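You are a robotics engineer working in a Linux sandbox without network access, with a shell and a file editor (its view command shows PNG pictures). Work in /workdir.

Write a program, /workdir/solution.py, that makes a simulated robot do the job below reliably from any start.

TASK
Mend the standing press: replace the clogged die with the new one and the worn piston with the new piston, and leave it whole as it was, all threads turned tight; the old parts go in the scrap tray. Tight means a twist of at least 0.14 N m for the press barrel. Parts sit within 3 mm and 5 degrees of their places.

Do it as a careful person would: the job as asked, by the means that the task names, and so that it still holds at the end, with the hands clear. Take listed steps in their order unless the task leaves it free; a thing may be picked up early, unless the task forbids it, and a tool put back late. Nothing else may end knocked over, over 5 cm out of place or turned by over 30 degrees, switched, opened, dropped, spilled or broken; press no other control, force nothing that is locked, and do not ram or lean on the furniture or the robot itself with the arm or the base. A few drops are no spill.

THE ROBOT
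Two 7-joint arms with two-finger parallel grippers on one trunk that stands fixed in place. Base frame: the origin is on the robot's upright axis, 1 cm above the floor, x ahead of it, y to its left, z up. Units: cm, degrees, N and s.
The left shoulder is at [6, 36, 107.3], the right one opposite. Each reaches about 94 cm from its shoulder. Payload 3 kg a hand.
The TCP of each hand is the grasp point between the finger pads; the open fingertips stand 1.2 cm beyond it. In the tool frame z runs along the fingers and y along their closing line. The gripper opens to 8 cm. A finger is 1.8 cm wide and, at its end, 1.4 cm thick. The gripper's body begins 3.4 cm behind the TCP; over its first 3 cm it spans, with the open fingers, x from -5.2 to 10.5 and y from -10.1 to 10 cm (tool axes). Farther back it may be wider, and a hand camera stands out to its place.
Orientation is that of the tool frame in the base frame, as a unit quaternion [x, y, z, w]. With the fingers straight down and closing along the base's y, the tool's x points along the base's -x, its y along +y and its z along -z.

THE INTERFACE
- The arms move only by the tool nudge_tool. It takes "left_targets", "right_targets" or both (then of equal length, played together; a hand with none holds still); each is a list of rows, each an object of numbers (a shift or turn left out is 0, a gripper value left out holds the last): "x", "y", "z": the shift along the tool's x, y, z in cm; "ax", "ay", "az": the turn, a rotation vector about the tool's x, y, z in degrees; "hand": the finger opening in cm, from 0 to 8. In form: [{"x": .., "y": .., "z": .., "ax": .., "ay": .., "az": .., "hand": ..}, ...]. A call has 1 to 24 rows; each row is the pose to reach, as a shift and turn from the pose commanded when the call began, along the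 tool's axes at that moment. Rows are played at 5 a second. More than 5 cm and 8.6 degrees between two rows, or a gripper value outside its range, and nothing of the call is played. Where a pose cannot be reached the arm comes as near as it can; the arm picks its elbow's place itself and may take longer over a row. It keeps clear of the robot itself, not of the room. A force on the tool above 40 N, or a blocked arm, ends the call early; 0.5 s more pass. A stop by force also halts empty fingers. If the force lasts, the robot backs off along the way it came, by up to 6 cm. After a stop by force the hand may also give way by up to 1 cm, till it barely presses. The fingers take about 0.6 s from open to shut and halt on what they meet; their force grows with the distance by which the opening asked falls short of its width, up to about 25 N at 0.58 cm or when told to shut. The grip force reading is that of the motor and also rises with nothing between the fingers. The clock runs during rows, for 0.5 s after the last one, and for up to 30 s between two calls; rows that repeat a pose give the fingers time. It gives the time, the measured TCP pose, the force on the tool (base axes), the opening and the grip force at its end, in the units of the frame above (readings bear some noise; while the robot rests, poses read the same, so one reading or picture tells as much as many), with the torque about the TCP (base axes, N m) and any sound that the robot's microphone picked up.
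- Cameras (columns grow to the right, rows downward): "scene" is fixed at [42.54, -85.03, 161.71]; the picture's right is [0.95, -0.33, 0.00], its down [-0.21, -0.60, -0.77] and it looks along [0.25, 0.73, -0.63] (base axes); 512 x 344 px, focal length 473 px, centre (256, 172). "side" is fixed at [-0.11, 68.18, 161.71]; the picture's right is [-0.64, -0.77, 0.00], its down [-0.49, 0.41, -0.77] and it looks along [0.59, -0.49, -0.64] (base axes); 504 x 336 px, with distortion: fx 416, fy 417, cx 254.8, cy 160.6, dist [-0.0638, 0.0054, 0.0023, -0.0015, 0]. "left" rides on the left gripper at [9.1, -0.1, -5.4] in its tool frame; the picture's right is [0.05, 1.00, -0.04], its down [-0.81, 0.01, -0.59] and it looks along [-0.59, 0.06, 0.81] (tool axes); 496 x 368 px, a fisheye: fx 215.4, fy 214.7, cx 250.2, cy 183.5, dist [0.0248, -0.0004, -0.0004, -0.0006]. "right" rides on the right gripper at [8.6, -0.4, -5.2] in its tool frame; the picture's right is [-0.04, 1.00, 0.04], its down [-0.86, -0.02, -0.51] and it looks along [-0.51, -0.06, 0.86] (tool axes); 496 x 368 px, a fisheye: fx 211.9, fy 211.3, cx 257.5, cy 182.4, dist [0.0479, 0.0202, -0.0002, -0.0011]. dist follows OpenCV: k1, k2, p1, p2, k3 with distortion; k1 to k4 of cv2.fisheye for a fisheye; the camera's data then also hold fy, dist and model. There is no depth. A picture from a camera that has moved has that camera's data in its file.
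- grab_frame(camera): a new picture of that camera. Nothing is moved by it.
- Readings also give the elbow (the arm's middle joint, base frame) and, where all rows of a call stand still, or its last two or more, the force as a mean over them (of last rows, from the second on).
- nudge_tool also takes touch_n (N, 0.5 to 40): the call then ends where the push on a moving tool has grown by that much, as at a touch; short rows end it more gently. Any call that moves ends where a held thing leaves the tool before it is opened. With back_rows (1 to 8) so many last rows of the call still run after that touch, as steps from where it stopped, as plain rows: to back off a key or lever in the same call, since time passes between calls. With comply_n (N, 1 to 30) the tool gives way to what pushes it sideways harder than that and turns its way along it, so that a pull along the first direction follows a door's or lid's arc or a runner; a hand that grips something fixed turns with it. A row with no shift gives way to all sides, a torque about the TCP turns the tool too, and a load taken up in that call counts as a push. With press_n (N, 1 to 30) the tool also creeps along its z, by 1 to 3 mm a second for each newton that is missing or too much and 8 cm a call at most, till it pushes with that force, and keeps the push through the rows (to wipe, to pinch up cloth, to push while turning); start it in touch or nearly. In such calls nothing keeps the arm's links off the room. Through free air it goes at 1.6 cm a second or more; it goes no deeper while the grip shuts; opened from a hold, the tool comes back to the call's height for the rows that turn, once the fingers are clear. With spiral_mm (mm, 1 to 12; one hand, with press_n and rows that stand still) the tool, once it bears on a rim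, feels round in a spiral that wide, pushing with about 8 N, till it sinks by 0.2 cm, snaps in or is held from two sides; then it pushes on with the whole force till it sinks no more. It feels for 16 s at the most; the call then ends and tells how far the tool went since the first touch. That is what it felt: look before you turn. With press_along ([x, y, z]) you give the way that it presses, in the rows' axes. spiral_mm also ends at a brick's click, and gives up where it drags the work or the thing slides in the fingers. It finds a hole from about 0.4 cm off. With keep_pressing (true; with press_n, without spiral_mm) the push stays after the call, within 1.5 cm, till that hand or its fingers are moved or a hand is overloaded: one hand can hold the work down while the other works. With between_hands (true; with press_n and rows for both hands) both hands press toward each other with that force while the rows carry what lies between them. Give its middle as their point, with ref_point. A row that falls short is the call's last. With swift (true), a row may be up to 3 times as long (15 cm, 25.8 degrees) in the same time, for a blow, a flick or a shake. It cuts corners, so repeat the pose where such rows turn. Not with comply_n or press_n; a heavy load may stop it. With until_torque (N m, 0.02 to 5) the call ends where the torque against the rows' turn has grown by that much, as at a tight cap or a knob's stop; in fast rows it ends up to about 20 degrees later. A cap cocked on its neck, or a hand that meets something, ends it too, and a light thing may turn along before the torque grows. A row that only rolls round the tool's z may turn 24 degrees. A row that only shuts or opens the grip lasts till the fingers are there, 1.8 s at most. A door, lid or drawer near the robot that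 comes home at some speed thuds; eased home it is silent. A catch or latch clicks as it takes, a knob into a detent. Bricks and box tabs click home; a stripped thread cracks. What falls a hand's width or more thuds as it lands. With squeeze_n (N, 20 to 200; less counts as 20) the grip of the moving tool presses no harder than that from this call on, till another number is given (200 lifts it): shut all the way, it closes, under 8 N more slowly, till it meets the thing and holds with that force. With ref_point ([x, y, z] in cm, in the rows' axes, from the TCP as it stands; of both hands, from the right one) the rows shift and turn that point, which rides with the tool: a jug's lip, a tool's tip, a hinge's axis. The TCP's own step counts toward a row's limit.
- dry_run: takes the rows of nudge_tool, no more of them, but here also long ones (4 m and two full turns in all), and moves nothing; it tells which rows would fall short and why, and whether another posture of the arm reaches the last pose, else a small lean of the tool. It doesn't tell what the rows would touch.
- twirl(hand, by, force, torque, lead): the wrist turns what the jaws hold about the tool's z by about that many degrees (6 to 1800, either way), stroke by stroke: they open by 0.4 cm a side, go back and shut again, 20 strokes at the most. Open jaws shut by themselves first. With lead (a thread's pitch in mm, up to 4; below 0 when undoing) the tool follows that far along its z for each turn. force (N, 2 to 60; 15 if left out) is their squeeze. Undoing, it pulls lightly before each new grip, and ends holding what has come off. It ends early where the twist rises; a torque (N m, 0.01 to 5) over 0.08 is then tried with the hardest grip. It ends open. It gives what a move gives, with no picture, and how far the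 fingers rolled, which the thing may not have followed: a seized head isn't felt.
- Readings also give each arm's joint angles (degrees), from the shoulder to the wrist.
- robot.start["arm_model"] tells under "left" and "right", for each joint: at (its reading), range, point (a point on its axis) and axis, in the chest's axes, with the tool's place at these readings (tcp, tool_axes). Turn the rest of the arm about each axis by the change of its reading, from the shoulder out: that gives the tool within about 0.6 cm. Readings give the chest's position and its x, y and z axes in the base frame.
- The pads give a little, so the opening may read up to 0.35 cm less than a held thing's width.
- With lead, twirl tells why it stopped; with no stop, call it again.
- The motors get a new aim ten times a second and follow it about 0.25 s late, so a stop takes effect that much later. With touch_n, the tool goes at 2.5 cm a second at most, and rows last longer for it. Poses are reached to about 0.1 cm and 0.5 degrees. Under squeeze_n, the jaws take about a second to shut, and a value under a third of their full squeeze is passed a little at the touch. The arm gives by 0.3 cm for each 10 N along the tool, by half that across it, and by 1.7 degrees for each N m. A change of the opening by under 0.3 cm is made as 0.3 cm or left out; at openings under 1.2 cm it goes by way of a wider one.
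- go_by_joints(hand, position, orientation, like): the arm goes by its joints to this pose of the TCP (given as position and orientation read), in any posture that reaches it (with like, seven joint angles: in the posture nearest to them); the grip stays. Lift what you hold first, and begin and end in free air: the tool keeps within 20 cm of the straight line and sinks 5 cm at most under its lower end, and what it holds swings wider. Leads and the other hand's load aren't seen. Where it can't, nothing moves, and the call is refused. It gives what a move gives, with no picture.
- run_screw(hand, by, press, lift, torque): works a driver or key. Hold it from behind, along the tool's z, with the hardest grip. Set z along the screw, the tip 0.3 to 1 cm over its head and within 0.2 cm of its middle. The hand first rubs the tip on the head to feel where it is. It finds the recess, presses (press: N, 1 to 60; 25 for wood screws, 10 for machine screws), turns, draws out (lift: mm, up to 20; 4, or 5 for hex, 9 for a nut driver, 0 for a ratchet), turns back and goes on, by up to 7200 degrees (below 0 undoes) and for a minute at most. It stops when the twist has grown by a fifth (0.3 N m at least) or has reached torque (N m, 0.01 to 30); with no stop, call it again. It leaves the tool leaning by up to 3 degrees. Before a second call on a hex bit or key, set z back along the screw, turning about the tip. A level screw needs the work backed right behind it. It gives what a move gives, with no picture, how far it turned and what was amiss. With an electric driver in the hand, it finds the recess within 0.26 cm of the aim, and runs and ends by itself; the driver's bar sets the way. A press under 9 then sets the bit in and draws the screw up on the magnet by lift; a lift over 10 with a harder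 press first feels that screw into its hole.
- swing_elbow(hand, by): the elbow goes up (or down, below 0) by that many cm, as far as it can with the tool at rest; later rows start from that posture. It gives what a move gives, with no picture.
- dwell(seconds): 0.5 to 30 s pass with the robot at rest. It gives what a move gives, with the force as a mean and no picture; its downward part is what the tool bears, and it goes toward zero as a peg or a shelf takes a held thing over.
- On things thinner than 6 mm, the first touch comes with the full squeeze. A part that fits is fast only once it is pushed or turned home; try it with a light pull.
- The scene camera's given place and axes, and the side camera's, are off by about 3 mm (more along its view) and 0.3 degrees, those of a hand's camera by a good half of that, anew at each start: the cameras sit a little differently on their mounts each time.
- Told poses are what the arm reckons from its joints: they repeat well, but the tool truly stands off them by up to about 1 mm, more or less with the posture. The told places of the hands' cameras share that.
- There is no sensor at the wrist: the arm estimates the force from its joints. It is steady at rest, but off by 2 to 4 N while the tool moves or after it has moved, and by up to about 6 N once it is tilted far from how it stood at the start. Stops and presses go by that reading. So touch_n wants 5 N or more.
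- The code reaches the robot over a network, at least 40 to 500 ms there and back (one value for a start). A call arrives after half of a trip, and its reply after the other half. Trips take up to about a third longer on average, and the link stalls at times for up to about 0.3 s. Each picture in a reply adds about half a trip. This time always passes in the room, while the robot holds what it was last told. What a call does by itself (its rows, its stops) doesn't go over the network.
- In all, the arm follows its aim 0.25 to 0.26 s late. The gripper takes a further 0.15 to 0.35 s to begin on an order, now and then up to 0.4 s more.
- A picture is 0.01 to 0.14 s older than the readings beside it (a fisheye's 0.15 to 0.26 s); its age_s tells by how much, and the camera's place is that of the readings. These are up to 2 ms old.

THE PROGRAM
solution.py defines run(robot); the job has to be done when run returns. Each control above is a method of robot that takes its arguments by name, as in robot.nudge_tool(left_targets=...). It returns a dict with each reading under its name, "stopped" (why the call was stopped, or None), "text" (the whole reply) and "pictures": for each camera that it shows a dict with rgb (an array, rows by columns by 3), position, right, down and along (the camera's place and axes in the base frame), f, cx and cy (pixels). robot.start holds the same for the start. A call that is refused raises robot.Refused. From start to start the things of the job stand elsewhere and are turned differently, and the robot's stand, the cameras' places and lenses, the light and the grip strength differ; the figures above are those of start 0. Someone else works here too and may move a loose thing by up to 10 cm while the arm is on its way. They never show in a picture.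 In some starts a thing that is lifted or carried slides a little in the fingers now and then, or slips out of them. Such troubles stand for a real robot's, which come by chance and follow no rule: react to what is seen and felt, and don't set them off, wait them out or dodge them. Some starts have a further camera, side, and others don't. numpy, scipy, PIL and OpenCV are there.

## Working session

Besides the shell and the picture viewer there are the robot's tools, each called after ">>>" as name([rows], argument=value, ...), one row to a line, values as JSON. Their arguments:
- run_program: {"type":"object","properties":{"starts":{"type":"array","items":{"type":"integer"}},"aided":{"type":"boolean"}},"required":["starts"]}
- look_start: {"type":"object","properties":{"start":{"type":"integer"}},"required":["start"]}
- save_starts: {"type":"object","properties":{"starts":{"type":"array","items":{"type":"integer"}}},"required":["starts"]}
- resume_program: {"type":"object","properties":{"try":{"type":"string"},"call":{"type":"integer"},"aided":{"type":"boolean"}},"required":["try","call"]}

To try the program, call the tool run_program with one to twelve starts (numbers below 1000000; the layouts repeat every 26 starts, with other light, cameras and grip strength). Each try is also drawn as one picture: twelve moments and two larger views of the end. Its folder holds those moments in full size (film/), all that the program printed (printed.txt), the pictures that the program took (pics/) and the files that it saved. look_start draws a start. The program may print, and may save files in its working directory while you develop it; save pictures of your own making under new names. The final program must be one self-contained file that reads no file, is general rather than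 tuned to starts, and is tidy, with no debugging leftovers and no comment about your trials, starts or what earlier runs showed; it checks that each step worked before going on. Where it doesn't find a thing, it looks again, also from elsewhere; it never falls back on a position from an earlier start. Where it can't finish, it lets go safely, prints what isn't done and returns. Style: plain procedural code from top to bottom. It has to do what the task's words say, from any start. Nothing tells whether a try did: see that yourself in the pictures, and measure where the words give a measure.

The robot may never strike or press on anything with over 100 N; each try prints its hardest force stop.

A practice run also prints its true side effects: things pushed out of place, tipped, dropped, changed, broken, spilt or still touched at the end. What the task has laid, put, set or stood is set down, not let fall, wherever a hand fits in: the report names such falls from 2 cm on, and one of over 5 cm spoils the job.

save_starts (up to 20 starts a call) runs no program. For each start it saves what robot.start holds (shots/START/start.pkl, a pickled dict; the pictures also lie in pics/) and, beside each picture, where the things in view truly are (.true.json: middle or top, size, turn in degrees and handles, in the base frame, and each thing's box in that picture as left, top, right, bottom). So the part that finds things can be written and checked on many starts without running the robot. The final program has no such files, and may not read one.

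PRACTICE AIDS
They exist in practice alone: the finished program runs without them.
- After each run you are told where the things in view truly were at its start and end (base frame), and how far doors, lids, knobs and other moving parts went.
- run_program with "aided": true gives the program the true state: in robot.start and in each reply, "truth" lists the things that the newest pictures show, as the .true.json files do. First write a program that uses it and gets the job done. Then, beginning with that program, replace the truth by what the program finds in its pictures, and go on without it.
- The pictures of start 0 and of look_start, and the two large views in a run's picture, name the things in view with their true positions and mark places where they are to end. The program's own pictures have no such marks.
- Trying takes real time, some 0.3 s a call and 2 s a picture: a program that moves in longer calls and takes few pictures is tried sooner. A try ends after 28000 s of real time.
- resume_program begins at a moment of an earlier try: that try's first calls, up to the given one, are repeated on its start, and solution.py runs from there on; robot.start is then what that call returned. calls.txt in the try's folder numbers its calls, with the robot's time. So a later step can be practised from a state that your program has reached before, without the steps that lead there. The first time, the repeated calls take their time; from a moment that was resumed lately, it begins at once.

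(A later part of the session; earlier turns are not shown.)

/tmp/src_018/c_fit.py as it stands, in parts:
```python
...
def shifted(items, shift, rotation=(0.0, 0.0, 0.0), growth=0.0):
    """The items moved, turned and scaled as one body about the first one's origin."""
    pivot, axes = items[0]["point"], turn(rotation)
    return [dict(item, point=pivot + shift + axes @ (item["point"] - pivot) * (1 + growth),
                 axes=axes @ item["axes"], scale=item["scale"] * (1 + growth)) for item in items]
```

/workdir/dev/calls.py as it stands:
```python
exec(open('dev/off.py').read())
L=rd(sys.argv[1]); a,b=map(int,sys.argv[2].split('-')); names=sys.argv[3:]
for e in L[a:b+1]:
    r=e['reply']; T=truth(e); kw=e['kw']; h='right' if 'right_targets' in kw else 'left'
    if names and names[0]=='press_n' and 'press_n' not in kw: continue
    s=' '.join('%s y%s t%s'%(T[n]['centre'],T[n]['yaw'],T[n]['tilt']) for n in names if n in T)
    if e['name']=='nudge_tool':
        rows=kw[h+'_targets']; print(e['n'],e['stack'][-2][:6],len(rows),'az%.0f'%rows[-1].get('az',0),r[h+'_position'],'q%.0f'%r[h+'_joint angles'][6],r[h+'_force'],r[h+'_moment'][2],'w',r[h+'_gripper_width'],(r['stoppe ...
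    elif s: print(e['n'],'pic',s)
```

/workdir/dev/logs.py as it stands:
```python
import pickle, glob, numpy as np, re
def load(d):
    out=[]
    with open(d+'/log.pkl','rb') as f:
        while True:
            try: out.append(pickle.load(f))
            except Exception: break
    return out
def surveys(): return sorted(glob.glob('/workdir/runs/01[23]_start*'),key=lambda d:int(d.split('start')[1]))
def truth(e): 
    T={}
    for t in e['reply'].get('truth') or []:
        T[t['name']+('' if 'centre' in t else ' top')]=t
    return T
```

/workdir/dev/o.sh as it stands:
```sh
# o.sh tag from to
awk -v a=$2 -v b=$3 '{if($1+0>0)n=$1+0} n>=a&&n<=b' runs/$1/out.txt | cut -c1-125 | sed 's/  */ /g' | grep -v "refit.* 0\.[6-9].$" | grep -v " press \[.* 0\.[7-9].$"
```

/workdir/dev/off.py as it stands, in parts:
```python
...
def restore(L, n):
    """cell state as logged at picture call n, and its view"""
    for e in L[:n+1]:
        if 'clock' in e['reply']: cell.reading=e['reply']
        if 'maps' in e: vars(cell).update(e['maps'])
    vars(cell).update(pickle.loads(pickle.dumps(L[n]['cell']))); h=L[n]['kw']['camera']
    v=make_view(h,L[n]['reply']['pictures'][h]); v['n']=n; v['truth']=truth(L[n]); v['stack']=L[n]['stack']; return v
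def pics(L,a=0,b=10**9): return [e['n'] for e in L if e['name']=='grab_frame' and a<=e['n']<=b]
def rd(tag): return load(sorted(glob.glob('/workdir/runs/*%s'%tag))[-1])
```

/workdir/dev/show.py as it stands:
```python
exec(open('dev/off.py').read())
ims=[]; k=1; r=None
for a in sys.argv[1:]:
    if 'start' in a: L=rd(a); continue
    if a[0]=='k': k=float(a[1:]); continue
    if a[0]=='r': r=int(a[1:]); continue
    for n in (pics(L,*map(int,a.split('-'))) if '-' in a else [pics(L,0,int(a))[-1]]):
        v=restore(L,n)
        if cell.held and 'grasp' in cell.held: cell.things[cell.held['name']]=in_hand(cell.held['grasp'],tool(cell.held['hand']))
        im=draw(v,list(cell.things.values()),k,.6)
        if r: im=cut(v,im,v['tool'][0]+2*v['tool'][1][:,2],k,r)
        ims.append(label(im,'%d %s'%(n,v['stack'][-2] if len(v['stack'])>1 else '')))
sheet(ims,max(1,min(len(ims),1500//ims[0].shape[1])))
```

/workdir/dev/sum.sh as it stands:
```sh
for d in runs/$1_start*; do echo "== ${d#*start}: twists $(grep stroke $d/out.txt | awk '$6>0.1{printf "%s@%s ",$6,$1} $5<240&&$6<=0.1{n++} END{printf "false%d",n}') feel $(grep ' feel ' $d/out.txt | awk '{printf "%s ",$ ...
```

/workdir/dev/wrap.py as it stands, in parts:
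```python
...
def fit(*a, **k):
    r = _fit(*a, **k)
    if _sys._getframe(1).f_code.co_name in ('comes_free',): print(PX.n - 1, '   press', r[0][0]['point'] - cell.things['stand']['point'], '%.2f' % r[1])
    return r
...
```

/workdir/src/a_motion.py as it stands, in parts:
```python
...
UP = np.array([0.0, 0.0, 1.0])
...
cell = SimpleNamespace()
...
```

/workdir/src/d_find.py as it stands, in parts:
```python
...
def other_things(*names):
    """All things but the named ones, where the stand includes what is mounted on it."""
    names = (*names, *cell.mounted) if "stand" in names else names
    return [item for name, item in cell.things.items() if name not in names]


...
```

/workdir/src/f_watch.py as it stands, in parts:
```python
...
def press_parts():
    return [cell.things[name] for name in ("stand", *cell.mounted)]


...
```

>>> run_program(starts=[208,209,210,211,212,213,214,215,216,217,218,219])

```text
start 208: the program ran to its end; ended at 918 s after 533 calls; force stops 0; side effects: none; picture: runs/023_start208/film.png
truly, at the start (base frame, cm): press stand middle [66.0, 9.6, 80.5], turned -87.0 degrees; new die middle [80.2, 30.3, 74.9], turned -109.0 degrees; new piston middle [67.2, 27.4, 76.4], turned -162.0 degrees; press bar middle [66.0, 9.6, 86.7], turned -87.0 degrees; press barrel middle [66.0, 9.6, 80.8], turned -87.0 degrees; worn piston middle [66.0, 9.6, 82.7], turned -87.0 degrees; scrap tray top [71.0, -13.9, 73.5], turned -90.0 degrees; spares block middle [76.3, 31.9, 74.4], turned -88.0 degrees; scrap tray middle [71.0, -13.9, 74.6], turned -90.0 degrees; folded red t-shirt middle [68.3, 54.2, 76.2], turned -84.0 degrees; square tray middle [73.0, -36.6, 74.4], turned -85.0 degrees; folded white t-shirt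 middle [68.0, 54.5, 74.1], turned -87.0 degrees; metal ring mould middle [77.0, 6.4, 74.0], turned -95.0 degrees
truly, at the end (base frame, cm): press stand middle [65.9, 9.8, 80.5], turned -88.0 degrees; new die middle [65.9, 9.8, 78.6], turned -127.0 degrees; new piston middle [65.8, 9.8, 82.7], turned 111.0 degrees; press bar middle [65.9, 9.9, 86.7], turned -88.0 degrees; press barrel middle [65.9, 9.8, 80.8], turned -121.0 degrees; clogged die middle [73.0, -15.5, 74.2], turned 160.0 degrees; worn piston middle [67.4, -12.5, 76.9], turned -100.0 degrees; scrap tray top [71.0, -13.9, 73.5], turned -90.0 degrees; folded red t-shirt middle [68.3, 54.2, 76.2], turned -84.0 degrees; folded white t-shirt middle [68.0, 54.5, 74.1], turned -87.0 degrees; square tray middle [73.0, -36.6, 74.4], turned -85.0 degrees
The press is mended. | 534 calls 943 s

start 209: the program ran to its end; ended at 1496 s after 631 calls; force stops 0; side effects: none; picture: runs/023_start209/film.png
truly, at the start (base frame, cm): press stand middle [72.2, 3.9, 81.6], turned -110.0 degrees; new die middle [81.9, 26.1, 74.5], turned -169.0 degrees; new piston middle [82.2, 32.2, 77.3], turned -56.0 degrees; press bar middle [72.2, 3.9, 88.1], turned -110.0 degrees; press barrel middle [72.2, 3.9, 81.9], turned -110.0 degrees; worn piston middle [72.2, 3.9, 83.8], turned -110.0 degrees; scrap tray top [71.7, -19.9, 74.1], turned -112.0 degrees; spares block middle [70.6, 27.9, 75.2], turned -84.0 degrees; scrap tray middle [71.7, -19.9, 75.1], turned -112.0 degrees; folded red t-shirt middle [73.2, 49.0, 76.9], turned -88.0 degrees; folded white t-shirt middle [72.9, 49.3, 74.8], turned -90.0 degrees; square tray middle [71.9, -45.1, 75.1], turned -87.0 degrees
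truly, at the end (base frame, cm): press stand middle [72.3, 3.9, 81.6], turned -110.0 degrees; new die middle [81.9, 26.1, 74.5], turned -169.0 degrees; new piston middle [82.2, 32.2, 77.3], turned -56.0 degrees; press bar middle [62.0, 14.0, 74.5], turned -90.0 degrees; press barrel middle [62.0, -14.1, 77.2], turned -131.0 degrees; clogged die middle [72.3, 3.9, 79.5], turned -110.0 degrees; worn piston middle [69.7, -16.6, 77.7], turned -120.0 degrees; scrap tray top [71.7, -19.9, 74.1], turned -112.0 degrees; folded red t-shirt middle [73.2, 49.0, 76.9], turned -88.0 degrees; square tray middle [71.9, -45.1, 75.1], turned -87.0 degrees; folded white t-shirt middle [72.9, 49.3, 74.8], turned -90.0 degrees; spares block middle [70.6, 27.9, 75.2], turned -84.0 degrees
Stopped, as the stand is nowhere to be seen. Not done: scrap clogged die, install new die, | 632 calls 1619 s

start 210: the program ran to its end; ended at 1068 s after 656 calls; force stops 0; side effects: none; picture: runs/023_start210/film.png
truly, at the start (base frame, cm): press stand middle [62.3, 14.1, 81.8], turned -68.0 degrees; new die middle [65.5, 36.5, 76.0], turned 169.0 degrees; new piston middle [76.2, 41.7, 75.5], turned 92.0 degrees; press bar middle [62.3, 14.1, 88.1], turned -68.0 degrees; press barrel middle [62.3, 14.1, 82.1], turned -68.0 degrees; worn piston middle [62.3, 14.1, 83.9], turned -68.0 degrees; scrap tray top [82.2, -4.7, 74.5], turned -92.0 degrees; spares block middle [68.5, 35.2, 75.5], turned -90.0 degrees
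truly, at the end (base frame, cm): press stand middle [62.4, 14.2, 81.8], turned -68.0 degrees; new die middle [62.3, 14.2, 79.8], turned 91.0 degrees; new piston middle [62.4, 14.2, 83.9], turned 16.0 degrees; press bar middle [62.4, 14.2, 88.1], turned -68.0 degrees; press barrel middle [62.4, 14.2, 82.0], turned 85.0 degrees; clogged die middle [80.4, -4.4, 75.2], turned -108.0 degrees; worn piston middle [85.1, -8.0, 78.0], turned -100.0 degrees; scrap tray top [82.2, -4.7, 74.5], turned -92.0 degrees; folded red t-shirt middle [61.5, 59.8, 77.2], turned -77.0 degrees; folded white t-shirt middle [61.1, 60.1, 75.1], turned -79.0 degrees; spares block middle [68.5, 35.2, 75.5], turned -90.0 degrees
The press is mended. | 657 calls 1126 s

start 211: the program ran to its end; ended at 1021 s after 580 calls; force stops 0; side effects: none; picture: runs/023_start211/film.png
truly, at the start (base frame, cm): press stand middle [61.8, 12.0, 82.0], turned -89.0 degrees; new die middle [76.3, 37.9, 76.6], turned -23.0 degrees; new piston middle [69.0, 33.1, 78.1], turned 79.0 degrees; press bar middle [61.8, 12.0, 87.9], turned -89.0 degrees; press barrel middle [61.8, 12.0, 82.3], turned 129.0 degrees; worn piston middle [61.8, 12.0, 84.0], turned -89.0 degrees; scrap tray top [73.9, -9.1, 75.2], turned -89.0 degrees; scrap tray middle [73.9, -9.1, 76.2], turned -89.0 degrees; square tray middle [74.3, -35.5, 76.1], turned -84.0 degrees; folded red t-shirt middle [65.9, 56.1, 77.9], turned -82.0 degrees; spares block middle [73.3, 37.1, 76.1], turned -70.0 degrees; folded white t-shirt middle [65.6, 56.5, 75.9], turned -85.0 degrees; metal ring mould middle [89.7, -18.0, 75.9], turned -157.0 degrees; metal ring mould middle [76.2, 8.6, 75.9], turned -93.0 degrees
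truly, at the end (base frame, cm): press stand middle [61.9, 12.0, 82.0], turned -89.0 degrees; new die middle [61.9, 12.0, 80.1], turned -52.0 degrees; new piston middle [61.9, 12.0, 84.0], turned 60.0 degrees; press bar middle [62.0, 12.0, 87.9], turned -89.0 degrees; press barrel middle [61.9, 12.0, 82.2], turned 24.0 degrees; clogged die middle [73.4, -6.2, 75.9], turned -50.0 degrees; worn piston middle [70.8, -11.9, 78.5], turned -109.0 degrees; scrap tray top [73.9, -9.1, 75.2], turned -89.0 degrees; folded red t-shirt middle [65.9, 56.1, 77.9], turned -82.0 degrees; folded white t-shirt middle [65.6, 56.5, 75.9], turned -85.0 degrees; spares block middle [73.3, 37.1, 76.1], turned -70.0 degrees; square tray middle [74.3, -35.5, 76.1], turned -84.0 degrees
The press is mended. | 581 calls 1083 s

start 212: the program ran to its end; ended at 1204 s after 588 calls; force stops 0; side effects: none; picture: runs/023_start212/film.png
truly, at the start (base frame, cm): press stand middle [67.3, 14.2, 81.0], turned -96.0 degrees; new die middle [86.9, 29.4, 74.2], turned 13.0 degrees; new piston middle [87.4, 18.5, 74.8], turned 72.0 degrees; press bar middle [67.3, 14.2, 87.3], turned -96.0 degrees; press barrel middle [67.3, 14.2, 81.4], turned 151.0 degrees; worn piston middle [67.3, 14.2, 83.2], turned -96.0 degrees; scrap tray top [77.8, -21.1, 73.9], turned -99.0 degrees; metal ring mould middle [77.5, -2.5, 74.4], turned -109.0 degrees; scrap tray middle [77.8, -21.1, 74.9], turned -99.0 degrees
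truly, at the end (base frame, cm): press stand middle [67.3, 14.3, 81.0], turned -96.0 degrees; new die middle [67.3, 14.3, 79.1], turned -3.0 degrees; new piston middle [67.3, 14.3, 83.2], turned -17.0 degrees; press bar middle [67.3, 14.3, 87.3], turned 84.0 degrees; press barrel middle [67.3, 14.3, 81.3], turned -134.0 degrees; clogged die middle [80.6, -21.0, 74.6], turned -150.0 degrees; worn piston middle [74.7, -16.8, 77.3], turned -110.0 degrees; scrap tray top [77.8, -21.1, 73.9], turned -99.0 degrees; square tray middle [62.7, -43.0, 74.9], turned -100.0 degrees
The press is mended. | 589 calls 1151 s

start 213: the program ran to its end; ended at 983 s after 574 calls; force stops 0; side effects: none; picture: runs/023_start213/film.png
truly, at the start (base frame, cm): press stand middle [66.4, -9.2, 81.6], turned -92.0 degrees; new die middle [74.5, 12.0, 76.0], turned -143.0 degrees; new piston middle [79.0, 16.6, 77.5], turned -170.0 degrees; press bar middle [66.4, -9.2, 87.6], turned -92.0 degrees; press barrel middle [66.4, -9.2, 81.8], turned -92.0 degrees; worn piston middle [66.4, -9.2, 83.6], turned -92.0 degrees; scrap tray top [76.9, -32.6, 74.6], turned -89.0 degrees; spares block middle [72.4, 14.5, 75.5], turned -95.0 degrees; scrap tray middle [76.9, -32.6, 75.6], turned -89.0 degrees
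truly, at the end (base frame, cm): press stand middle [66.8, -9.0, 81.6], turned -93.0 degrees; new die middle [66.8, -9.1, 79.6], turned -105.0 degrees; new piston middle [66.8, -9.1, 83.6], turned -178.0 degrees; press bar middle [66.8, -9.1, 87.6], turned -93.0 degrees; press barrel middle [66.8, -9.0, 81.8], turned -41.0 degrees; clogged die middle [77.1, -35.7, 75.3], turned 119.0 degrees; worn piston middle [73.9, -29.4, 77.9], turned -121.0 degrees; scrap tray top [76.9, -32.6, 74.6], turned -89.0 degrees; square tray middle [62.3, -54.3, 75.6], turned -98.0 degrees
The press is mended. | 575 calls 1030 s

start 214: the program ran to its end; ended at 2010 s after 1207 calls; force stops 0; side effects: none; picture: runs/023_start214/film.png
truly, at the start (base frame, cm): press stand middle [60.8, 7.2, 80.8], turned -75.0 degrees; new die middle [66.6, 32.0, 75.3], turned 127.0 degrees; new piston middle [71.5, 35.0, 78.0], turned -1.0 degrees; press bar middle [60.8, 7.2, 86.9], turned -75.0 degrees; press barrel middle [60.8, 7.2, 81.3], turned -97.0 degrees; worn piston middle [60.8, 7.2, 82.9], turned -75.0 degrees; scrap tray top [78.5, -10.2, 73.9], turned -63.0 degrees; spares block middle [67.9, 35.2, 74.8], turned -74.0 degrees; folded red t-shirt middle [62.4, 53.8, 76.6], turned -79.0 degrees; folded white t-shirt middle [62.0, 54.1, 74.5], turned -82.0 degrees; scrap tray middle [78.5, -10.2, 75.0], turned -63.0 degrees; metal ring mould middle [75.2, 6.9, 74.6], turned -90.0 degrees
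truly, at the end (base frame, cm): press stand middle [61.1, 7.1, 80.8], turned -76.0 degrees; new die middle [61.2, 7.1, 78.9], turned -165.0 degrees; new piston middle [61.1, 7.1, 82.9], turned -26.0 degrees; press bar middle [61.1, 7.1, 86.9], turned -76.0 degrees; press barrel middle [61.1, 7.1, 81.1], turned 135.0 degrees; clogged die middle [76.3, -7.6, 74.6], turned -10.0 degrees; worn piston middle [75.5, -13.8, 77.3], turned -90.0 degrees; scrap tray top [78.5, -10.2, 73.9], turned -63.0 degrees; folded red t-shirt middle [62.4, 53.8, 76.6], turned -79.0 degrees; folded white t-shirt middle [62.0, 54.1, 74.5], turned -82.0 degrees; spares block middle [67.9, 35.2, 74.8], turned -74.0 degrees; square tray middle [75.4, -39.2, 74.8], turned -78.0 degrees
Stopped, as too many tries. Not done: scrap clogged die | 1208 calls 1790 s

start 215: the program ran to its end; ended at 1078 s after 561 calls; force stops 0; side effects: none; picture: runs/023_start215/film.png
truly, at the start (base frame, cm): press stand middle [64.0, 0.5, 81.2], turned -96.0 degrees; new die middle [72.9, 17.8, 74.4], turned 34.0 degrees; new piston middle [71.1, 26.4, 77.1], turned 135.0 degrees; press bar middle [64.0, 0.5, 87.3], turned -96.0 degrees; press barrel middle [64.0, 0.5, 81.5], turned -96.0 degrees; worn piston middle [64.0, 0.5, 83.3], turned -96.0 degrees; scrap tray top [68.5, -22.6, 74.2], turned -96.0 degrees; scrap tray middle [68.5, -22.6, 75.3], turned -96.0 degrees; metal ring mould middle [77.2, -1.8, 74.8], turned -101.0 degrees; square tray middle [68.1, -44.0, 75.1], turned -92.0 degrees; folded red t-shirt middle [74.4, 46.7, 76.9], turned -91.0 degrees; folded white t-shirt middle [74.1, 47.1, 74.8], turned -94.0 degrees; spares block middle [81.3, 21.7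, 75.1], turned -50.0 degrees
truly, at the end (base frame, cm): press stand middle [64.2, 0.7, 81.2], turned -96.0 degrees; new die middle [64.2, 0.7, 79.2], turned 98.0 degrees; new piston middle [64.3, 0.7, 83.3], turned 109.0 degrees; press bar middle [64.3, 0.7, 87.3], turned -96.0 degrees; press barrel middle [64.2, 0.7, 81.4], turned -91.0 degrees; clogged die middle [71.2, -22.6, 74.9], turned -130.0 degrees; worn piston middle [65.7, -21.1, 77.6], turned -110.0 degrees; scrap tray top [68.5, -22.6, 74.2], turned -96.0 degrees; square tray middle [68.1, -44.0, 75.1], turned -92.0 degrees; folded red t-shirt middle [74.4, 46.7, 76.9], turned -91.0 degrees; folded white t-shirt middle [74.1, 47.1, 74.8], turned -94.0 degrees
The press is mended. | 562 calls 1092 s

start 216: the program ran to its end; ended at 897 s after 562 calls; force stops 0; side effects: none; picture: runs/023_start216/film.png
truly, at the start (base frame, cm): press stand middle [68.7, 16.5, 81.6], turned -85.0 degrees; new die middle [71.1, 35.2, 76.2], turned -42.0 degrees; new piston middle [65.5, 40.1, 77.7], turned -17.0 degrees; press bar middle [68.7, 16.5, 87.6], turned -85.0 degrees; press barrel middle [68.7, 16.5, 81.9], turned -85.0 degrees; worn piston middle [68.7, 16.5, 83.7], turned -85.0 degrees; scrap tray top [79.9, -7.3, 74.9], turned -89.0 degrees; scrap tray middle [79.9, -7.3, 75.9], turned -89.0 degrees; square tray middle [78.6, -30.2, 75.7], turned -79.0 degrees; spares block middle [71.4, 39.0, 75.7], turned -98.0 degrees
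truly, at the end (base frame, cm): press stand middle [69.1, 16.7, 81.6], turned -90.0 degrees; new die middle [69.1, 16.7, 79.8], turned -2.0 degrees; new piston middle [69.1, 16.7, 83.7], turned -27.0 degrees; press bar middle [69.0, 16.7, 87.6], turned -90.0 degrees; press barrel middle [69.1, 16.7, 81.9], turned -143.0 degrees; clogged die middle [78.1, -5.4, 75.5], turned -31.0 degrees; worn piston middle [83.9, -5.4, 78.1], turned -100.0 degrees; scrap tray top [79.9, -7.3, 74.9], turned -89.0 degrees; folded red t-shirt middle [64.4, 59.6, 77.5], turned -78.0 degrees; folded white t-shirt middle [64.0, 59.9, 75.5], turned -81.0 degrees; spares block middle [71.4, 39.0, 75.7], turned -98.0 degrees
The press is mended. | 563 calls 969 s

start 217: the program ran to its end; ended at 918 s after 569 calls; force stops 1, the hardest at 40 N; side effects: none; picture: runs/023_start217/film.png
truly, at the start (base frame, cm): press stand middle [66.5, -0.9, 81.5], turned -107.0 degrees; new die middle [76.3, 25.4, 74.0], turned 68.0 degrees; new piston middle [86.1, 24.4, 78.3], turned 81.0 degrees; press bar middle [66.5, -0.9, 88.4], turned -107.0 degrees; press barrel middle [66.5, -0.9, 81.8], turned -107.0 degrees; worn piston middle [66.5, -0.9, 83.9], turned -107.0 degrees; scrap tray top [67.6, -26.0, 73.6], turned -103.0 degrees; scrap tray middle [67.6, -26.0, 74.5], turned -103.0 degrees
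truly, at the end (base frame, cm): press stand middle [66.5, -0.9, 81.5], turned -107.0 degrees; new die middle [66.6, -0.9, 79.3], turned 51.0 degrees; new piston middle [66.6, -0.9, 83.9], turned 73.0 degrees; press bar middle [66.5, -0.9, 88.4], turned -107.0 degrees; press barrel middle [66.5, -0.9, 81.8], turned 41.0 degrees; clogged die middle [71.3, -26.5, 74.3], turned -159.0 degrees; worn piston middle [65.2, -22.8, 77.4], turned -120.0 degrees; scrap tray top [67.6, -26.0, 73.6], turned -103.0 degrees; square tray middle [60.1, -47.7, 74.5], turned -110.0 degrees; scrap tray middle [67.6, -26.0, 74.5], turned -103.0 degrees
The press is mended. | 570 calls 963 s

start 218: the program ran to its end; ended at 1246 s after 614 calls; force stops 0; side effects: none; picture: runs/023_start218/film.png
truly, at the start (base frame, cm): press stand middle [69.0, 19.7, 81.2], turned -85.0 degrees; new die middle [69.1, 41.0, 75.2], turned -151.0 degrees; new piston middle [78.9, 45.5, 74.6], turned 95.0 degrees; press bar middle [69.0, 19.7, 87.9], turned -85.0 degrees; press barrel middle [69.0, 19.7, 81.5], turned -85.0 degrees; worn piston middle [69.0, 19.7, 83.5], turned -85.0 degrees; scrap tray top [80.3, -2.3, 73.6], turned -67.0 degrees; scrap tray middle [80.3, -2.3, 74.5], turned -67.0 degrees
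truly, at the end (base frame, cm): press stand middle [69.0, 19.7, 81.2], turned -85.0 degrees; new die middle [69.0, 19.7, 79.1], turned -105.0 degrees; new piston middle [68.9, 19.6, 83.5], turned 72.0 degrees; press bar middle [69.0, 19.7, 87.9], turned -85.0 degrees; press barrel middle [69.0, 19.7, 81.5], turned -72.0 degrees; clogged die middle [78.0, -2.0, 74.3], turned -50.0 degrees; worn piston middle [82.8, 1.6, 77.2], turned 120.0 degrees; scrap tray top [80.3, -2.3, 73.6], turned -67.0 degrees; folded red t-shirt middle [61.5, 63.9, 76.3], turned -75.0 degrees; folded white t-shirt middle [61.2, 64.2, 74.2], turned -77.0 degrees; spares block middle [70.3, 43.5, 74.6], turned -85.0 degrees
The press is mended. | 615 calls 1206 s

start 219: the program ran to its end; ended at 993 s after 597 calls; force stops 0; side effects: none; picture: runs/023_start219/film.png
truly, at the start (base frame, cm): press stand middle [71.3, 9.0, 81.4], turned -83.0 degrees; new die middle [78.9, 29.7, 75.2], turned 17.0 degrees; new piston middle [70.6, 36.8, 78.2], turned 48.0 degrees; press bar middle [71.3, 9.0, 88.1], turned -83.0 degrees; press barrel middle [71.3, 9.0, 81.7], turned -83.0 degrees; worn piston middle [71.3, 9.0, 83.7], turned -83.0 degrees; scrap tray top [88.2, -7.0, 73.6], turned -78.0 degrees; square tray middle [80.1, -33.9, 74.5], turned -82.0 degrees; scrap tray middle [88.2, -7.0, 74.6], turned -78.0 degrees; metal ring mould middle [81.3, 9.2, 74.2], turned -91.0 degrees; metal ring mould middle [95.1, -19.1, 74.2], turned 153.0 degrees
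truly, at the end (base frame, cm): press stand middle [71.5, 9.2, 81.4], turned -83.0 degrees; new die middle [71.5, 9.2, 79.2], turned 43.0 degrees; new piston middle [71.4, 9.2, 83.7], turned 35.0 degrees; press bar middle [71.6, 9.2, 88.1], turned -83.0 degrees; press barrel middle [71.5, 9.2, 81.6], turned 63.0 degrees; clogged die middle [84.8, -7.3, 74.3], turned -121.0 degrees; worn piston middle [89.2, -9.7, 77.3], turned -89.0 degrees; scrap tray top [88.2, -7.0, 73.6], turned -78.0 degrees; folded red t-shirt middle [69.4, 56.4, 76.3], turned -80.0 degrees; folded white t-shirt middle [69.1, 56.7, 74.2], turned -83.0 degrees
The press is mended. | 598 calls 1037 s
```

```bash
cd /workdir; sh dev/sum.sh 023 | awk '/^==/{c=0} c++<5'
```

```text
== 208: twists 0.26@438 false0 feel -0.18 -0.01 -0.02 -0.01 -0.01  pecks 3 3 3 3 bumps 
== 209: twists false0 feel -0.35  pecks 0 bumps 
   270 scrap clogged die: not seen in place: stand
   297 scrap clogged die: not seen in place: stand
   324 scrap clogged die: not seen in place: stand
   350 scrap clogged die: not seen in place: stand
== 210: twists 0.17@495 0.19@508 0.31@518 false5 feel 0.07 0.02 0.01 0.03 0.03  pecks 3 2 3 3 bumps 
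   341 tighten barrel: not seen in place: barrel
== 211: twists 0.16@439 0.11@463 0.13@475 0.27@484 false4 feel -0.05 0.01 -0.02 -0.00 0.01  pecks 3 2 3 3 bumps 
== 212: twists 0.24@440 false1 feel -0.01 -0.02 -0.01 0.03 0.00  pecks 3 2 3 3 bumps 
== 213: twists 0.11@152 0.13@441 0.19@452 0.22@464 0.18@475 0.27@487 false0 feel 0.06 0.00 -0.03 0.00 -0.01  pecks 3 2 3 3 bumps 
== 214: twists 0.16@212 0.17@223 0.21@502 0.12@523 0.30@536 false7 feel -0.17 0.04 0.02 0.04 0.02  pecks 3 3 3 3 bumps 
   629 scrap clogged die: not seen in place: clogged die
   653 scrap clogged die: not seen in place: clogged die
   677 scrap clogged die: not seen in place: clogged die
   701 scrap clogged die: not seen in place: clogged die
== 215: twists 0.18@437 0.26@447 false0 feel 0.39 -0.04 -0.02 -0.02 -0.01  pecks 3 2 3 0 3 bumps 
== 216: twists 0.18@452 0.14@465 0.32@474 false0 feel 0.00 -0.00 -0.01 0.01 0.00  pecks 3 2 3 3 bumps 
== 217: twists 0.28@449 false0 feel 0.25 0.02 -0.00 0.04 0.01  pecks 3 2 3 3 bumps 
== 218: twists 0.19@450 0.34@462 false1 feel 0.05 0.02 -0.00 0.02 0.00  pecks 3 2 3 3 bumps 
== 219: twists 0.25@504 false2 feel 0.27 -0.01 -0.02 0.01 -0.01  pecks 3 3 3 3 bumps 
```

```bash
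cd /workdir && sh dev/o.sh 023_start209 255 300 | head -20; sh dev/o.sh 023_start209 480 640 | head -24; grep STOP runs/023_start217/out.txt | cut -c1-250; awk '$1>=620&&$1<=655' runs/023_start214/out.txt | cut -c1-100; python dev/show.py 023_start209 k1.5 270 292 023_start214 629 648
```

```text
255 check_grasp -> 0.00
255 grasp [-0.03 0. 3.48] p-0.2 w3.13
258 lower left -> 0.09
264 == scrap clogged die t423
264 == pick clogged die right lean0 c1.8 t423
270 stand False [0. 0.] 0.0
scrap clogged die: not seen in place: stand
271 == seek stand t438
282 locate stand -> [72.33 3.88 73.7 ] t0 0.80
291 locate stand -> [72.36 3.9 73.67] t0 0.80
291 stand True [-0. -0.01] 0.0
292 == scrap clogged die t483
292 == pick clogged die right lean0 c2.1 t483
297 stand False [0. 0.] 0.0
scrap clogged die: not seen in place: stand
298 == seek stand t508
482 stand False [0. 0.] 0.0
scrap clogged die: not seen in place: stand
483 == seek stand t1023
492 locate stand -> [71.75 1.49 73.22] t0 0.49
501 locate stand -> [72.43 3.85 73.19] t0 0.63
501 stand False [0. 0.] 0.0
510 locate stand -> [72.94 5.11 73.16] t0 0.55
519 locate stand -> [72.14 2.17 73.13] t0 0.47
519 stand True [0.34 1.73] 0.5
520 == scrap clogged die t1118
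520 == put_aside clogged die t1118
520 == pick clogged die right lean0 c7.5 t1118
525 stand False [0. 0.] 0.0
scrap clogged die: not seen in place: stand
526 == seek stand t1160
536 locate stand -> [72. 2.17 73.1 ] t0 0.46
545 locate stand -> [72.52 3.54 73.07] t0 0.57
545 stand False [0. 0.] 0.0
554 locate stand -> [72.95 5.03 73.04] t0 0.55
563 locate stand -> [72.5 3.25 73.01] t0 0.56
563 stand False [0. 0.] 0.0
575 locate stand -> [72.21 3.87 72.98] t0 0.58
585 locate stand -> [73.15 3.61 72.95] t0 0.49
585 stand False [0. 0.] 0.0
101   STOP stopped in row 7 (left hand): the force on the tool passed its limit at 40 N (the readings are from after the stop); the commanded pose is now the measured one ['put_aside', 'transfer', 'set_down', 'lower', 'move', 'play']
623    refit worn piston [-0. -0. -0.] t0.0 0.82
624 == scrap clogged die t1054
629    refit clogged die [0. 0. 0.] t0.0 0.00
630 == seek clogged die t1067
638    locate clogged die -> [76.32 -7.57 74.57] t0 0.83
650    locate clogged die -> [76.32 -7.54 74.57] t0 0.88
651 == scrap clogged die t1100
653    refit clogged die [0. 0. 0.] t0.0 0.00
654 == seek clogged die t1106
```

View /workdir/v/a.png

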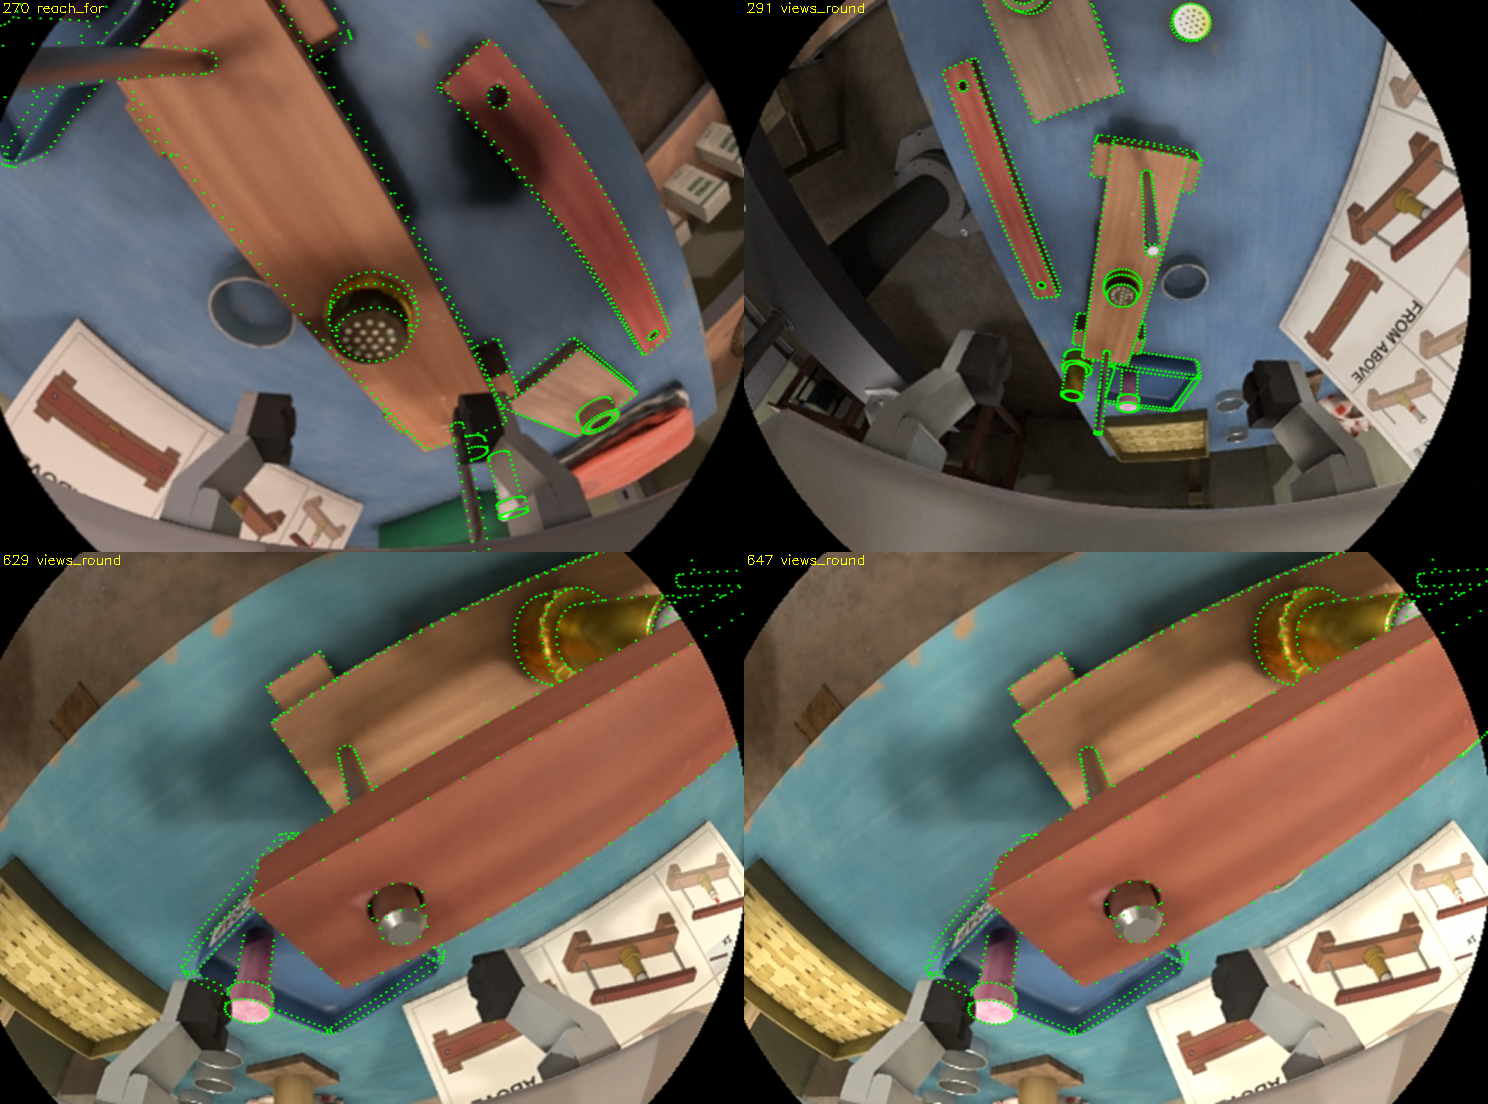

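```bash
cd /workdir && python dev/calls.py 023_start217 94-106; sh dev/o.sh 023_start217 85 110; python - <<'EOF'
exec(open('dev/off.py').read())
for tag in ['023_start%d'%s for s in range(208,220)]:
    L=rd(tag); out=[]
    for n in pics(L,0,480):
        if L[n]['stack'][-2]=='reach_for' and L[n]['stack'][0] in ('scrap','unscrew') and len(out)<3:
            v=restore(L,n); parts=press_parts(); h=v['hand']; t0=cell.trim[h].copy()
            a=fit(lambda n: shifted(parts, [n[0], n[1], 0], UP * n[2]), [0.4, 0.4, 2], [v], other_things("stand"), (8, 5, 3, 2, 2), 0.4)
            b=fit(lambda n: shifted(parts, n[:3], UP * n[3]), [0.4, 0.4,.4, 2], [v], other_things("stand"), (8, 5, 3, 2, 2), 0.4)
            out.append('%s %.2f %.2f%s'%(h[0],a[1],b[1],b[0][0]['point']-parts[0]['point']))
    print(tag[-3:],' | '.join(out),cell.trim['left'],cell.trim['right'])
EOF
```

```text
94 move 12 az0 [67.87, 3.36, 93.63] q-74 [-0.8, 0.1, -0.9] 0.07 w 3.18  
95 move 7 az10 [65.97, 21.94, 93.63] q-99 [1.4, -1.1, -1.5] -0.08 w 3.18  
96 move 6 az0 [65.93, 21.89, 78.65] q-97 [-0.6, 0.5, -0.2] 0.15 w 3.18  
99 move 1 az-0 [65.96, 21.88, 77.57] q-97 [0.0, 0.9, -1.4] 0.16 w 3.18  
100 move 12 az-0 [65.97, 21.97, 75.07] q-96 [0.7, 0.1, -0.8] 0.15 w 3.18  
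101 move 17 az-0 [66.04, 21.99, 74.69] q-96 [0.0, 1.9, 0.7] 0.13 w 3.18 ped in row 7 
102 releas 2 az0 [66.04, 21.99, 74.69] q-96 [-0.1, 0.6, 0.5] 0.22 w 3.78  
103 releas 2 az0 [66.04, 21.99, 74.69] q-96 [-0.5, 0.7, 0.5] 0.22 w 4.69  
104 move 6 az-0 [65.94, 21.98, 78.7] q-96 [0.2, -0.6, 0.5] 0.01 w 4.69  
87 stand True [ 0.05 -0.03] -0.1
93 grasp [-4.41 0.01 0.78] p-0.0 w3.18
95 == set_down t181
98 check_grasp -> 0.00
98 grasp [-4.41 0.01 0.78] p-0.0 w3.18
101 STOP stopped in row 7 (left hand): the force on the tool passed its limit at 40 N (the readings are from after the stop
101 lower left -> 0.08
107 == scrap worn piston t198
107 == pick worn piston right lean0 c1.1 t198
208 r 0.61 0.77[-0.09  0.07 -0.23] | l 0.75 0.76[ 0.07 -0.02  0.04] | r 0.72 0.83[-0.    0.04 -0.18] [-0.07 -0.03  0.18  0.01  0.22  0.07] [-0.09  0.08  0.04 -0.19 -0.35  0.53]
209 r 0.76 0.82[-0.01 -0.08  0.17] | l 0.85 0.87[-0.05  0.1   0.05] | r 0.48 0.78[ 0.12 -0.17  0.2 ] [-0.09 -0.3   0.35 -0.09  0.15 -0.1 ] [-0.15  0.19  0.21 -0.03  0.21 -0.24]
210 r 0.80 0.81[-0.06 -0.08 -0.04] | l 0.82 0.82[0.07 0.08 0.01] | r 0.83 0.83[ 0.05 -0.09 -0.04] [ 0.27 -0.04 -0.07  0.02 -0.01  0.02] [ 0.15 -0.1   0.26 -0.06  0.01 -0.03]
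211 r 0.79 0.81[-0.07 -0.05 -0.04] | l 0.86 0.88[0.04 0.03 0.07] | r 0.82 0.82[ 0.02 -0.07 -0.02] [-0.02 -0.12  0.05 -0.27  0.26 -0.06] [-0.04  0.18  0.27 -0.02 -0.21 -0.03]
212 r 0.81 0.82[-0.03  0.03 -0.05] | l 0.84 0.85[ 0.   -0.05  0.05] | r 0.78 0.79[ 0.02  0.04 -0.03] [-0.   -0.24  0.01 -0.09  0.38 -0.1 ] [-0.18  0.05  0.17 -0.24  0.13  0.15]
213 r 0.77 0.77[0.05 0.11 0.03] | l 0.79 0.80[-0.11 -0.1   0.03] | r 0.78 0.80[0.21 0.19 0.08] [-0.15 -0.1  -0.06 -0.17  0.08  0.35] [ 0.1  -0.02 -0.13  0.12  0.04 -0.21]
214 r 0.79 0.80[ 0.04  0.01 -0.03] | l 0.80 0.80[-0.04 -0.01  0.03] | r 0.84 0.85[ 0.08 -0.   -0.06] [ 0.03 -0.18  0.17  0.03  0.25  0.12] [ 0.14 -0.13 -0.22  0.05  0.15  0.22]
215 r 0.80 0.80[ 0.07 -0.02 -0.05] | l 0.81 0.81[-0.08  0.05  0.02] | r 0.80 0.80[ 0.14 -0.05  0.01] [ 0.24 -0.14 -0.39 -0.06 -0.04  0.1 ] [ 0.01 -0.18  0.08 -0.15  0.16 -0.08]
216 r 0.82 0.82[-0.05 -0.07  0.01] | l 0.84 0.85[0.05 0.11 0.06] | l 0.83 0.86[0.1  0.01 0.05] [-0.03 -0.16 -0.   -0.11 -0.05  0.04] [ 0.22  0.05 -0.22 -0.18  0.14 -0.06]
217 r 0.82 0.84[-0.08  0.02 -0.1 ] | l 0.83 0.84[ 0.04 -0.    0.04] | r 0.75 0.76[ 0.04 -0.04 -0.05] [ 0.14  0.11 -0.25 -0.15  0.07  0.02] [ 0.    0.05  0.2  -0.15 -0.13  0.17]
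218 l 0.84 0.84[-0.02  0.04 -0.03] | l 0.83 0.83[-0.02 -0.01  0.03] | l 0.81 0.82[ 0.04 -0.05  0.04] [ 0.08  0.1  -0.05 -0.14  0.09  0.03] [-0.11  0.04  0.05  0.04  0.02 -0.05]
219 r 0.79 0.79[-0.06  0.03  0.  ] | l 0.77 0.80[0.02 0.01 0.11] | r 0.82 0.84[ 0.1  -0.02  0.05] [ 0.01 -0.18 -0.27 -0.08  0.13  0.  ] [-0.01 -0.   -0.02 -0.16 -0.05  0.29]
```

```bash
cd /workdir && cat > /tmp/t.py <<'EOF'
exec(open('dev/off.py').read())
for tag in ['023_start%d'%s for s in (208,209,210,213,217,219)]:
    L=rd(tag); ns=[n for n in pics(L,0,70) if L[n]['stack'][-2]=='look_from' and L[n]['kw']['camera']=='right']
    vs=[restore(L,n) for n in ns]; out=[]
    for reaches in ((7,5,3,2,2),(10,7,7,5,5,3,3,2,2),(14,10,7,5,3,2,2)):
        cell.trim['right']=np.zeros(6)
        s=fit(lambda n: press_parts(), [], vs, reaches=reaches, spacing=0.6, trim_spread=[0.2] * 6)[1]; out.append('%.2f %s'%(s,cell.trim['right']))
    for z in (-.35,.35):
        cell.trim['right']=np.eye(6)[2]*z
        s=fit(lambda n: press_parts(), [], vs, reaches=(7,5,3,2,2), spacing=0.6, trim_spread=[0.2] * 6)[1]; out.append('%.2f %s'%(s,cell.trim['right']))
    print(tag,'\n   '.join(out))
EOF
python /tmp/t.py
```

```text
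023_start208 0.71 [-0.09  0.08  0.04 -0.19 -0.35  0.53]
   0.71 [-0.09  0.08  0.04 -0.19 -0.35  0.53]
   0.71 [-0.08  0.08  0.04 -0.19 -0.36  0.53]
   0.71 [-0.09  0.07  0.01 -0.15 -0.35  0.54]
   0.71 [-0.08  0.08  0.06 -0.22 -0.34  0.54]
023_start209 0.74 [-0.15  0.19  0.21 -0.03  0.21 -0.24]
   0.74 [-0.16  0.2   0.22 -0.01  0.21 -0.23]
   0.74 [-0.15  0.19  0.22 -0.02  0.21 -0.24]
   0.74 [-0.15  0.19  0.2  -0.01  0.21 -0.24]
   0.74 [-0.15  0.19  0.22 -0.04  0.22 -0.25]
023_start210 0.79 [ 0.15 -0.1   0.26 -0.06  0.01 -0.03]
   0.79 [ 0.15 -0.09  0.26 -0.06  0.01 -0.03]
   0.79 [ 0.15 -0.09  0.26 -0.06  0.01 -0.03]
   0.79 [ 0.14 -0.1   0.24 -0.03  0.01 -0.02]
   0.79 [ 0.15 -0.09  0.28 -0.07  0.01 -0.03]
023_start213 0.68 [ 0.1  -0.02 -0.13  0.12  0.04 -0.21]
   0.69 [ 0.11 -0.06 -0.14  0.13  0.09 -0.21]
   0.69 [ 0.11 -0.08 -0.15  0.14  0.13 -0.21]
   0.68 [ 0.1  -0.02 -0.15  0.15  0.03 -0.2 ]
   0.68 [ 0.1  -0.01 -0.1   0.09  0.03 -0.21]
023_start217 0.77 [ 0.    0.05  0.2  -0.15 -0.13  0.17]
   0.77 [ 0.    0.05  0.2  -0.15 -0.13  0.17]
   0.77 [ 0.    0.05  0.2  -0.15 -0.13  0.17]
   0.77 [ 0.    0.05  0.18 -0.13 -0.14  0.18]
   0.77 [-0.    0.04  0.22 -0.17 -0.12  0.16]
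023_start219 0.79 [-0.01 -0.   -0.02 -0.16 -0.05  0.29]
   0.79 [-0.01 -0.   -0.02 -0.15 -0.05  0.29]
   0.79 [-0.01 -0.   -0.02 -0.16 -0.05  0.29]
   0.79 [-0.01 -0.01 -0.03 -0.14 -0.04  0.29]
   0.79 [-0.    0.   -0.01 -0.18 -0.05  0.29]
```

```bash
cd /workdir && cat > /tmp/t.py <<'EOF'
exec(open('dev/off.py').read())
for tag in ['023_start%d'%s for s in (208,209,210,213)]:
    L=rd(tag); ns=[n for n in pics(L,0,70) if L[n]['stack'][-2]=='look_from' and L[n]['kw']['camera']=='right']
    vs=[restore(L,n) for n in ns]; out=[]
    for f in (.98,.99,1,1.01,1.02):
        cell.trim['right']=np.zeros(6); ws=[dict(v,focal=v['focal']*f) for v in vs]
        s=fit(lambda n: press_parts(), [], ws, reaches=(7,5,3,2,2), spacing=0.6, trim_spread=[0.2] * 6)[1]; out.append('%.2f:%.3f z%.2f'%(f,s,cell.trim['right'][2]))
    print(tag,' | '.join(out))
    cell.trim['right']=np.zeros(6); fit(lambda n: press_parts(), [], vs, reaches=(7,5,3,2,2), spacing=0.6, trim_spread=[0.2] * 6); parts=press_parts()
    for v in vs:
        b=fit(lambda n: shifted(parts, n[:3], UP * n[3]), [0.4, 0.4,.4, 2], [v], [], (5, 3, 2, 2), 0.4); print('   ',b[0][0]['point']-parts[0]['point'],'%.2f'%b[1],end='')
    print()
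EOF
python /tmp/t.py
```

```text
023_start208 0.98:0.717 z0.52 | 0.99:0.727 z0.30 | 1.00:0.711 z0.04 | 1.01:0.677 z-0.18 | 1.02:0.660 z-0.36
    [-0.03  0.03 -0.02] 0.77    [ 0.    0.11 -0.12] 0.85    [-0.1   0.01 -0.09] 0.86    [-0.07  0.08 -0.16] 0.88    [-0.05  0.03 -0.17] 0.86
023_start209 0.98:0.679 z0.55 | 0.99:0.724 z0.44 | 1.00:0.744 z0.21 | 1.01:0.765 z0.00 | 1.02:0.766 z-0.22
    [-0.04 -0.06  0.08] 0.87    [-0.02 -0.13  0.16] 0.80    [ 0.14 -0.14  0.2 ] 0.86    [-0.01 -0.15  0.21] 0.85    [ 0.05 -0.07  0.19] 0.89
023_start210 0.98:0.766 z0.72 | 0.99:0.788 z0.51 | 1.00:0.786 z0.26 | 1.01:0.756 z-0.00 | 1.02:0.723 z-0.23
    [ 0.02 -0.05  0.01] 0.84    [ 0.03 -0.02  0.  ] 0.89    [-0.04 -0.09 -0.04] 0.85    [-0.01 -0.05 -0.1 ] 0.88    [ 0.01 -0.09 -0.01] 0.88
023_start213 0.98:0.652 z0.30 | 0.99:0.667 z0.13 | 1.00:0.684 z-0.13 | 1.01:0.682 z-0.36 | 1.02:0.693 z-0.58
    [ 0.05  0.1  -0.02] 0.76    [ 0.01 -0.01  0.05] 0.86    [ 0.12 -0.04  0.11] 0.83    [0.05 0.09 0.04] 0.84    [0.23 0.02 0.06] 0.88
```

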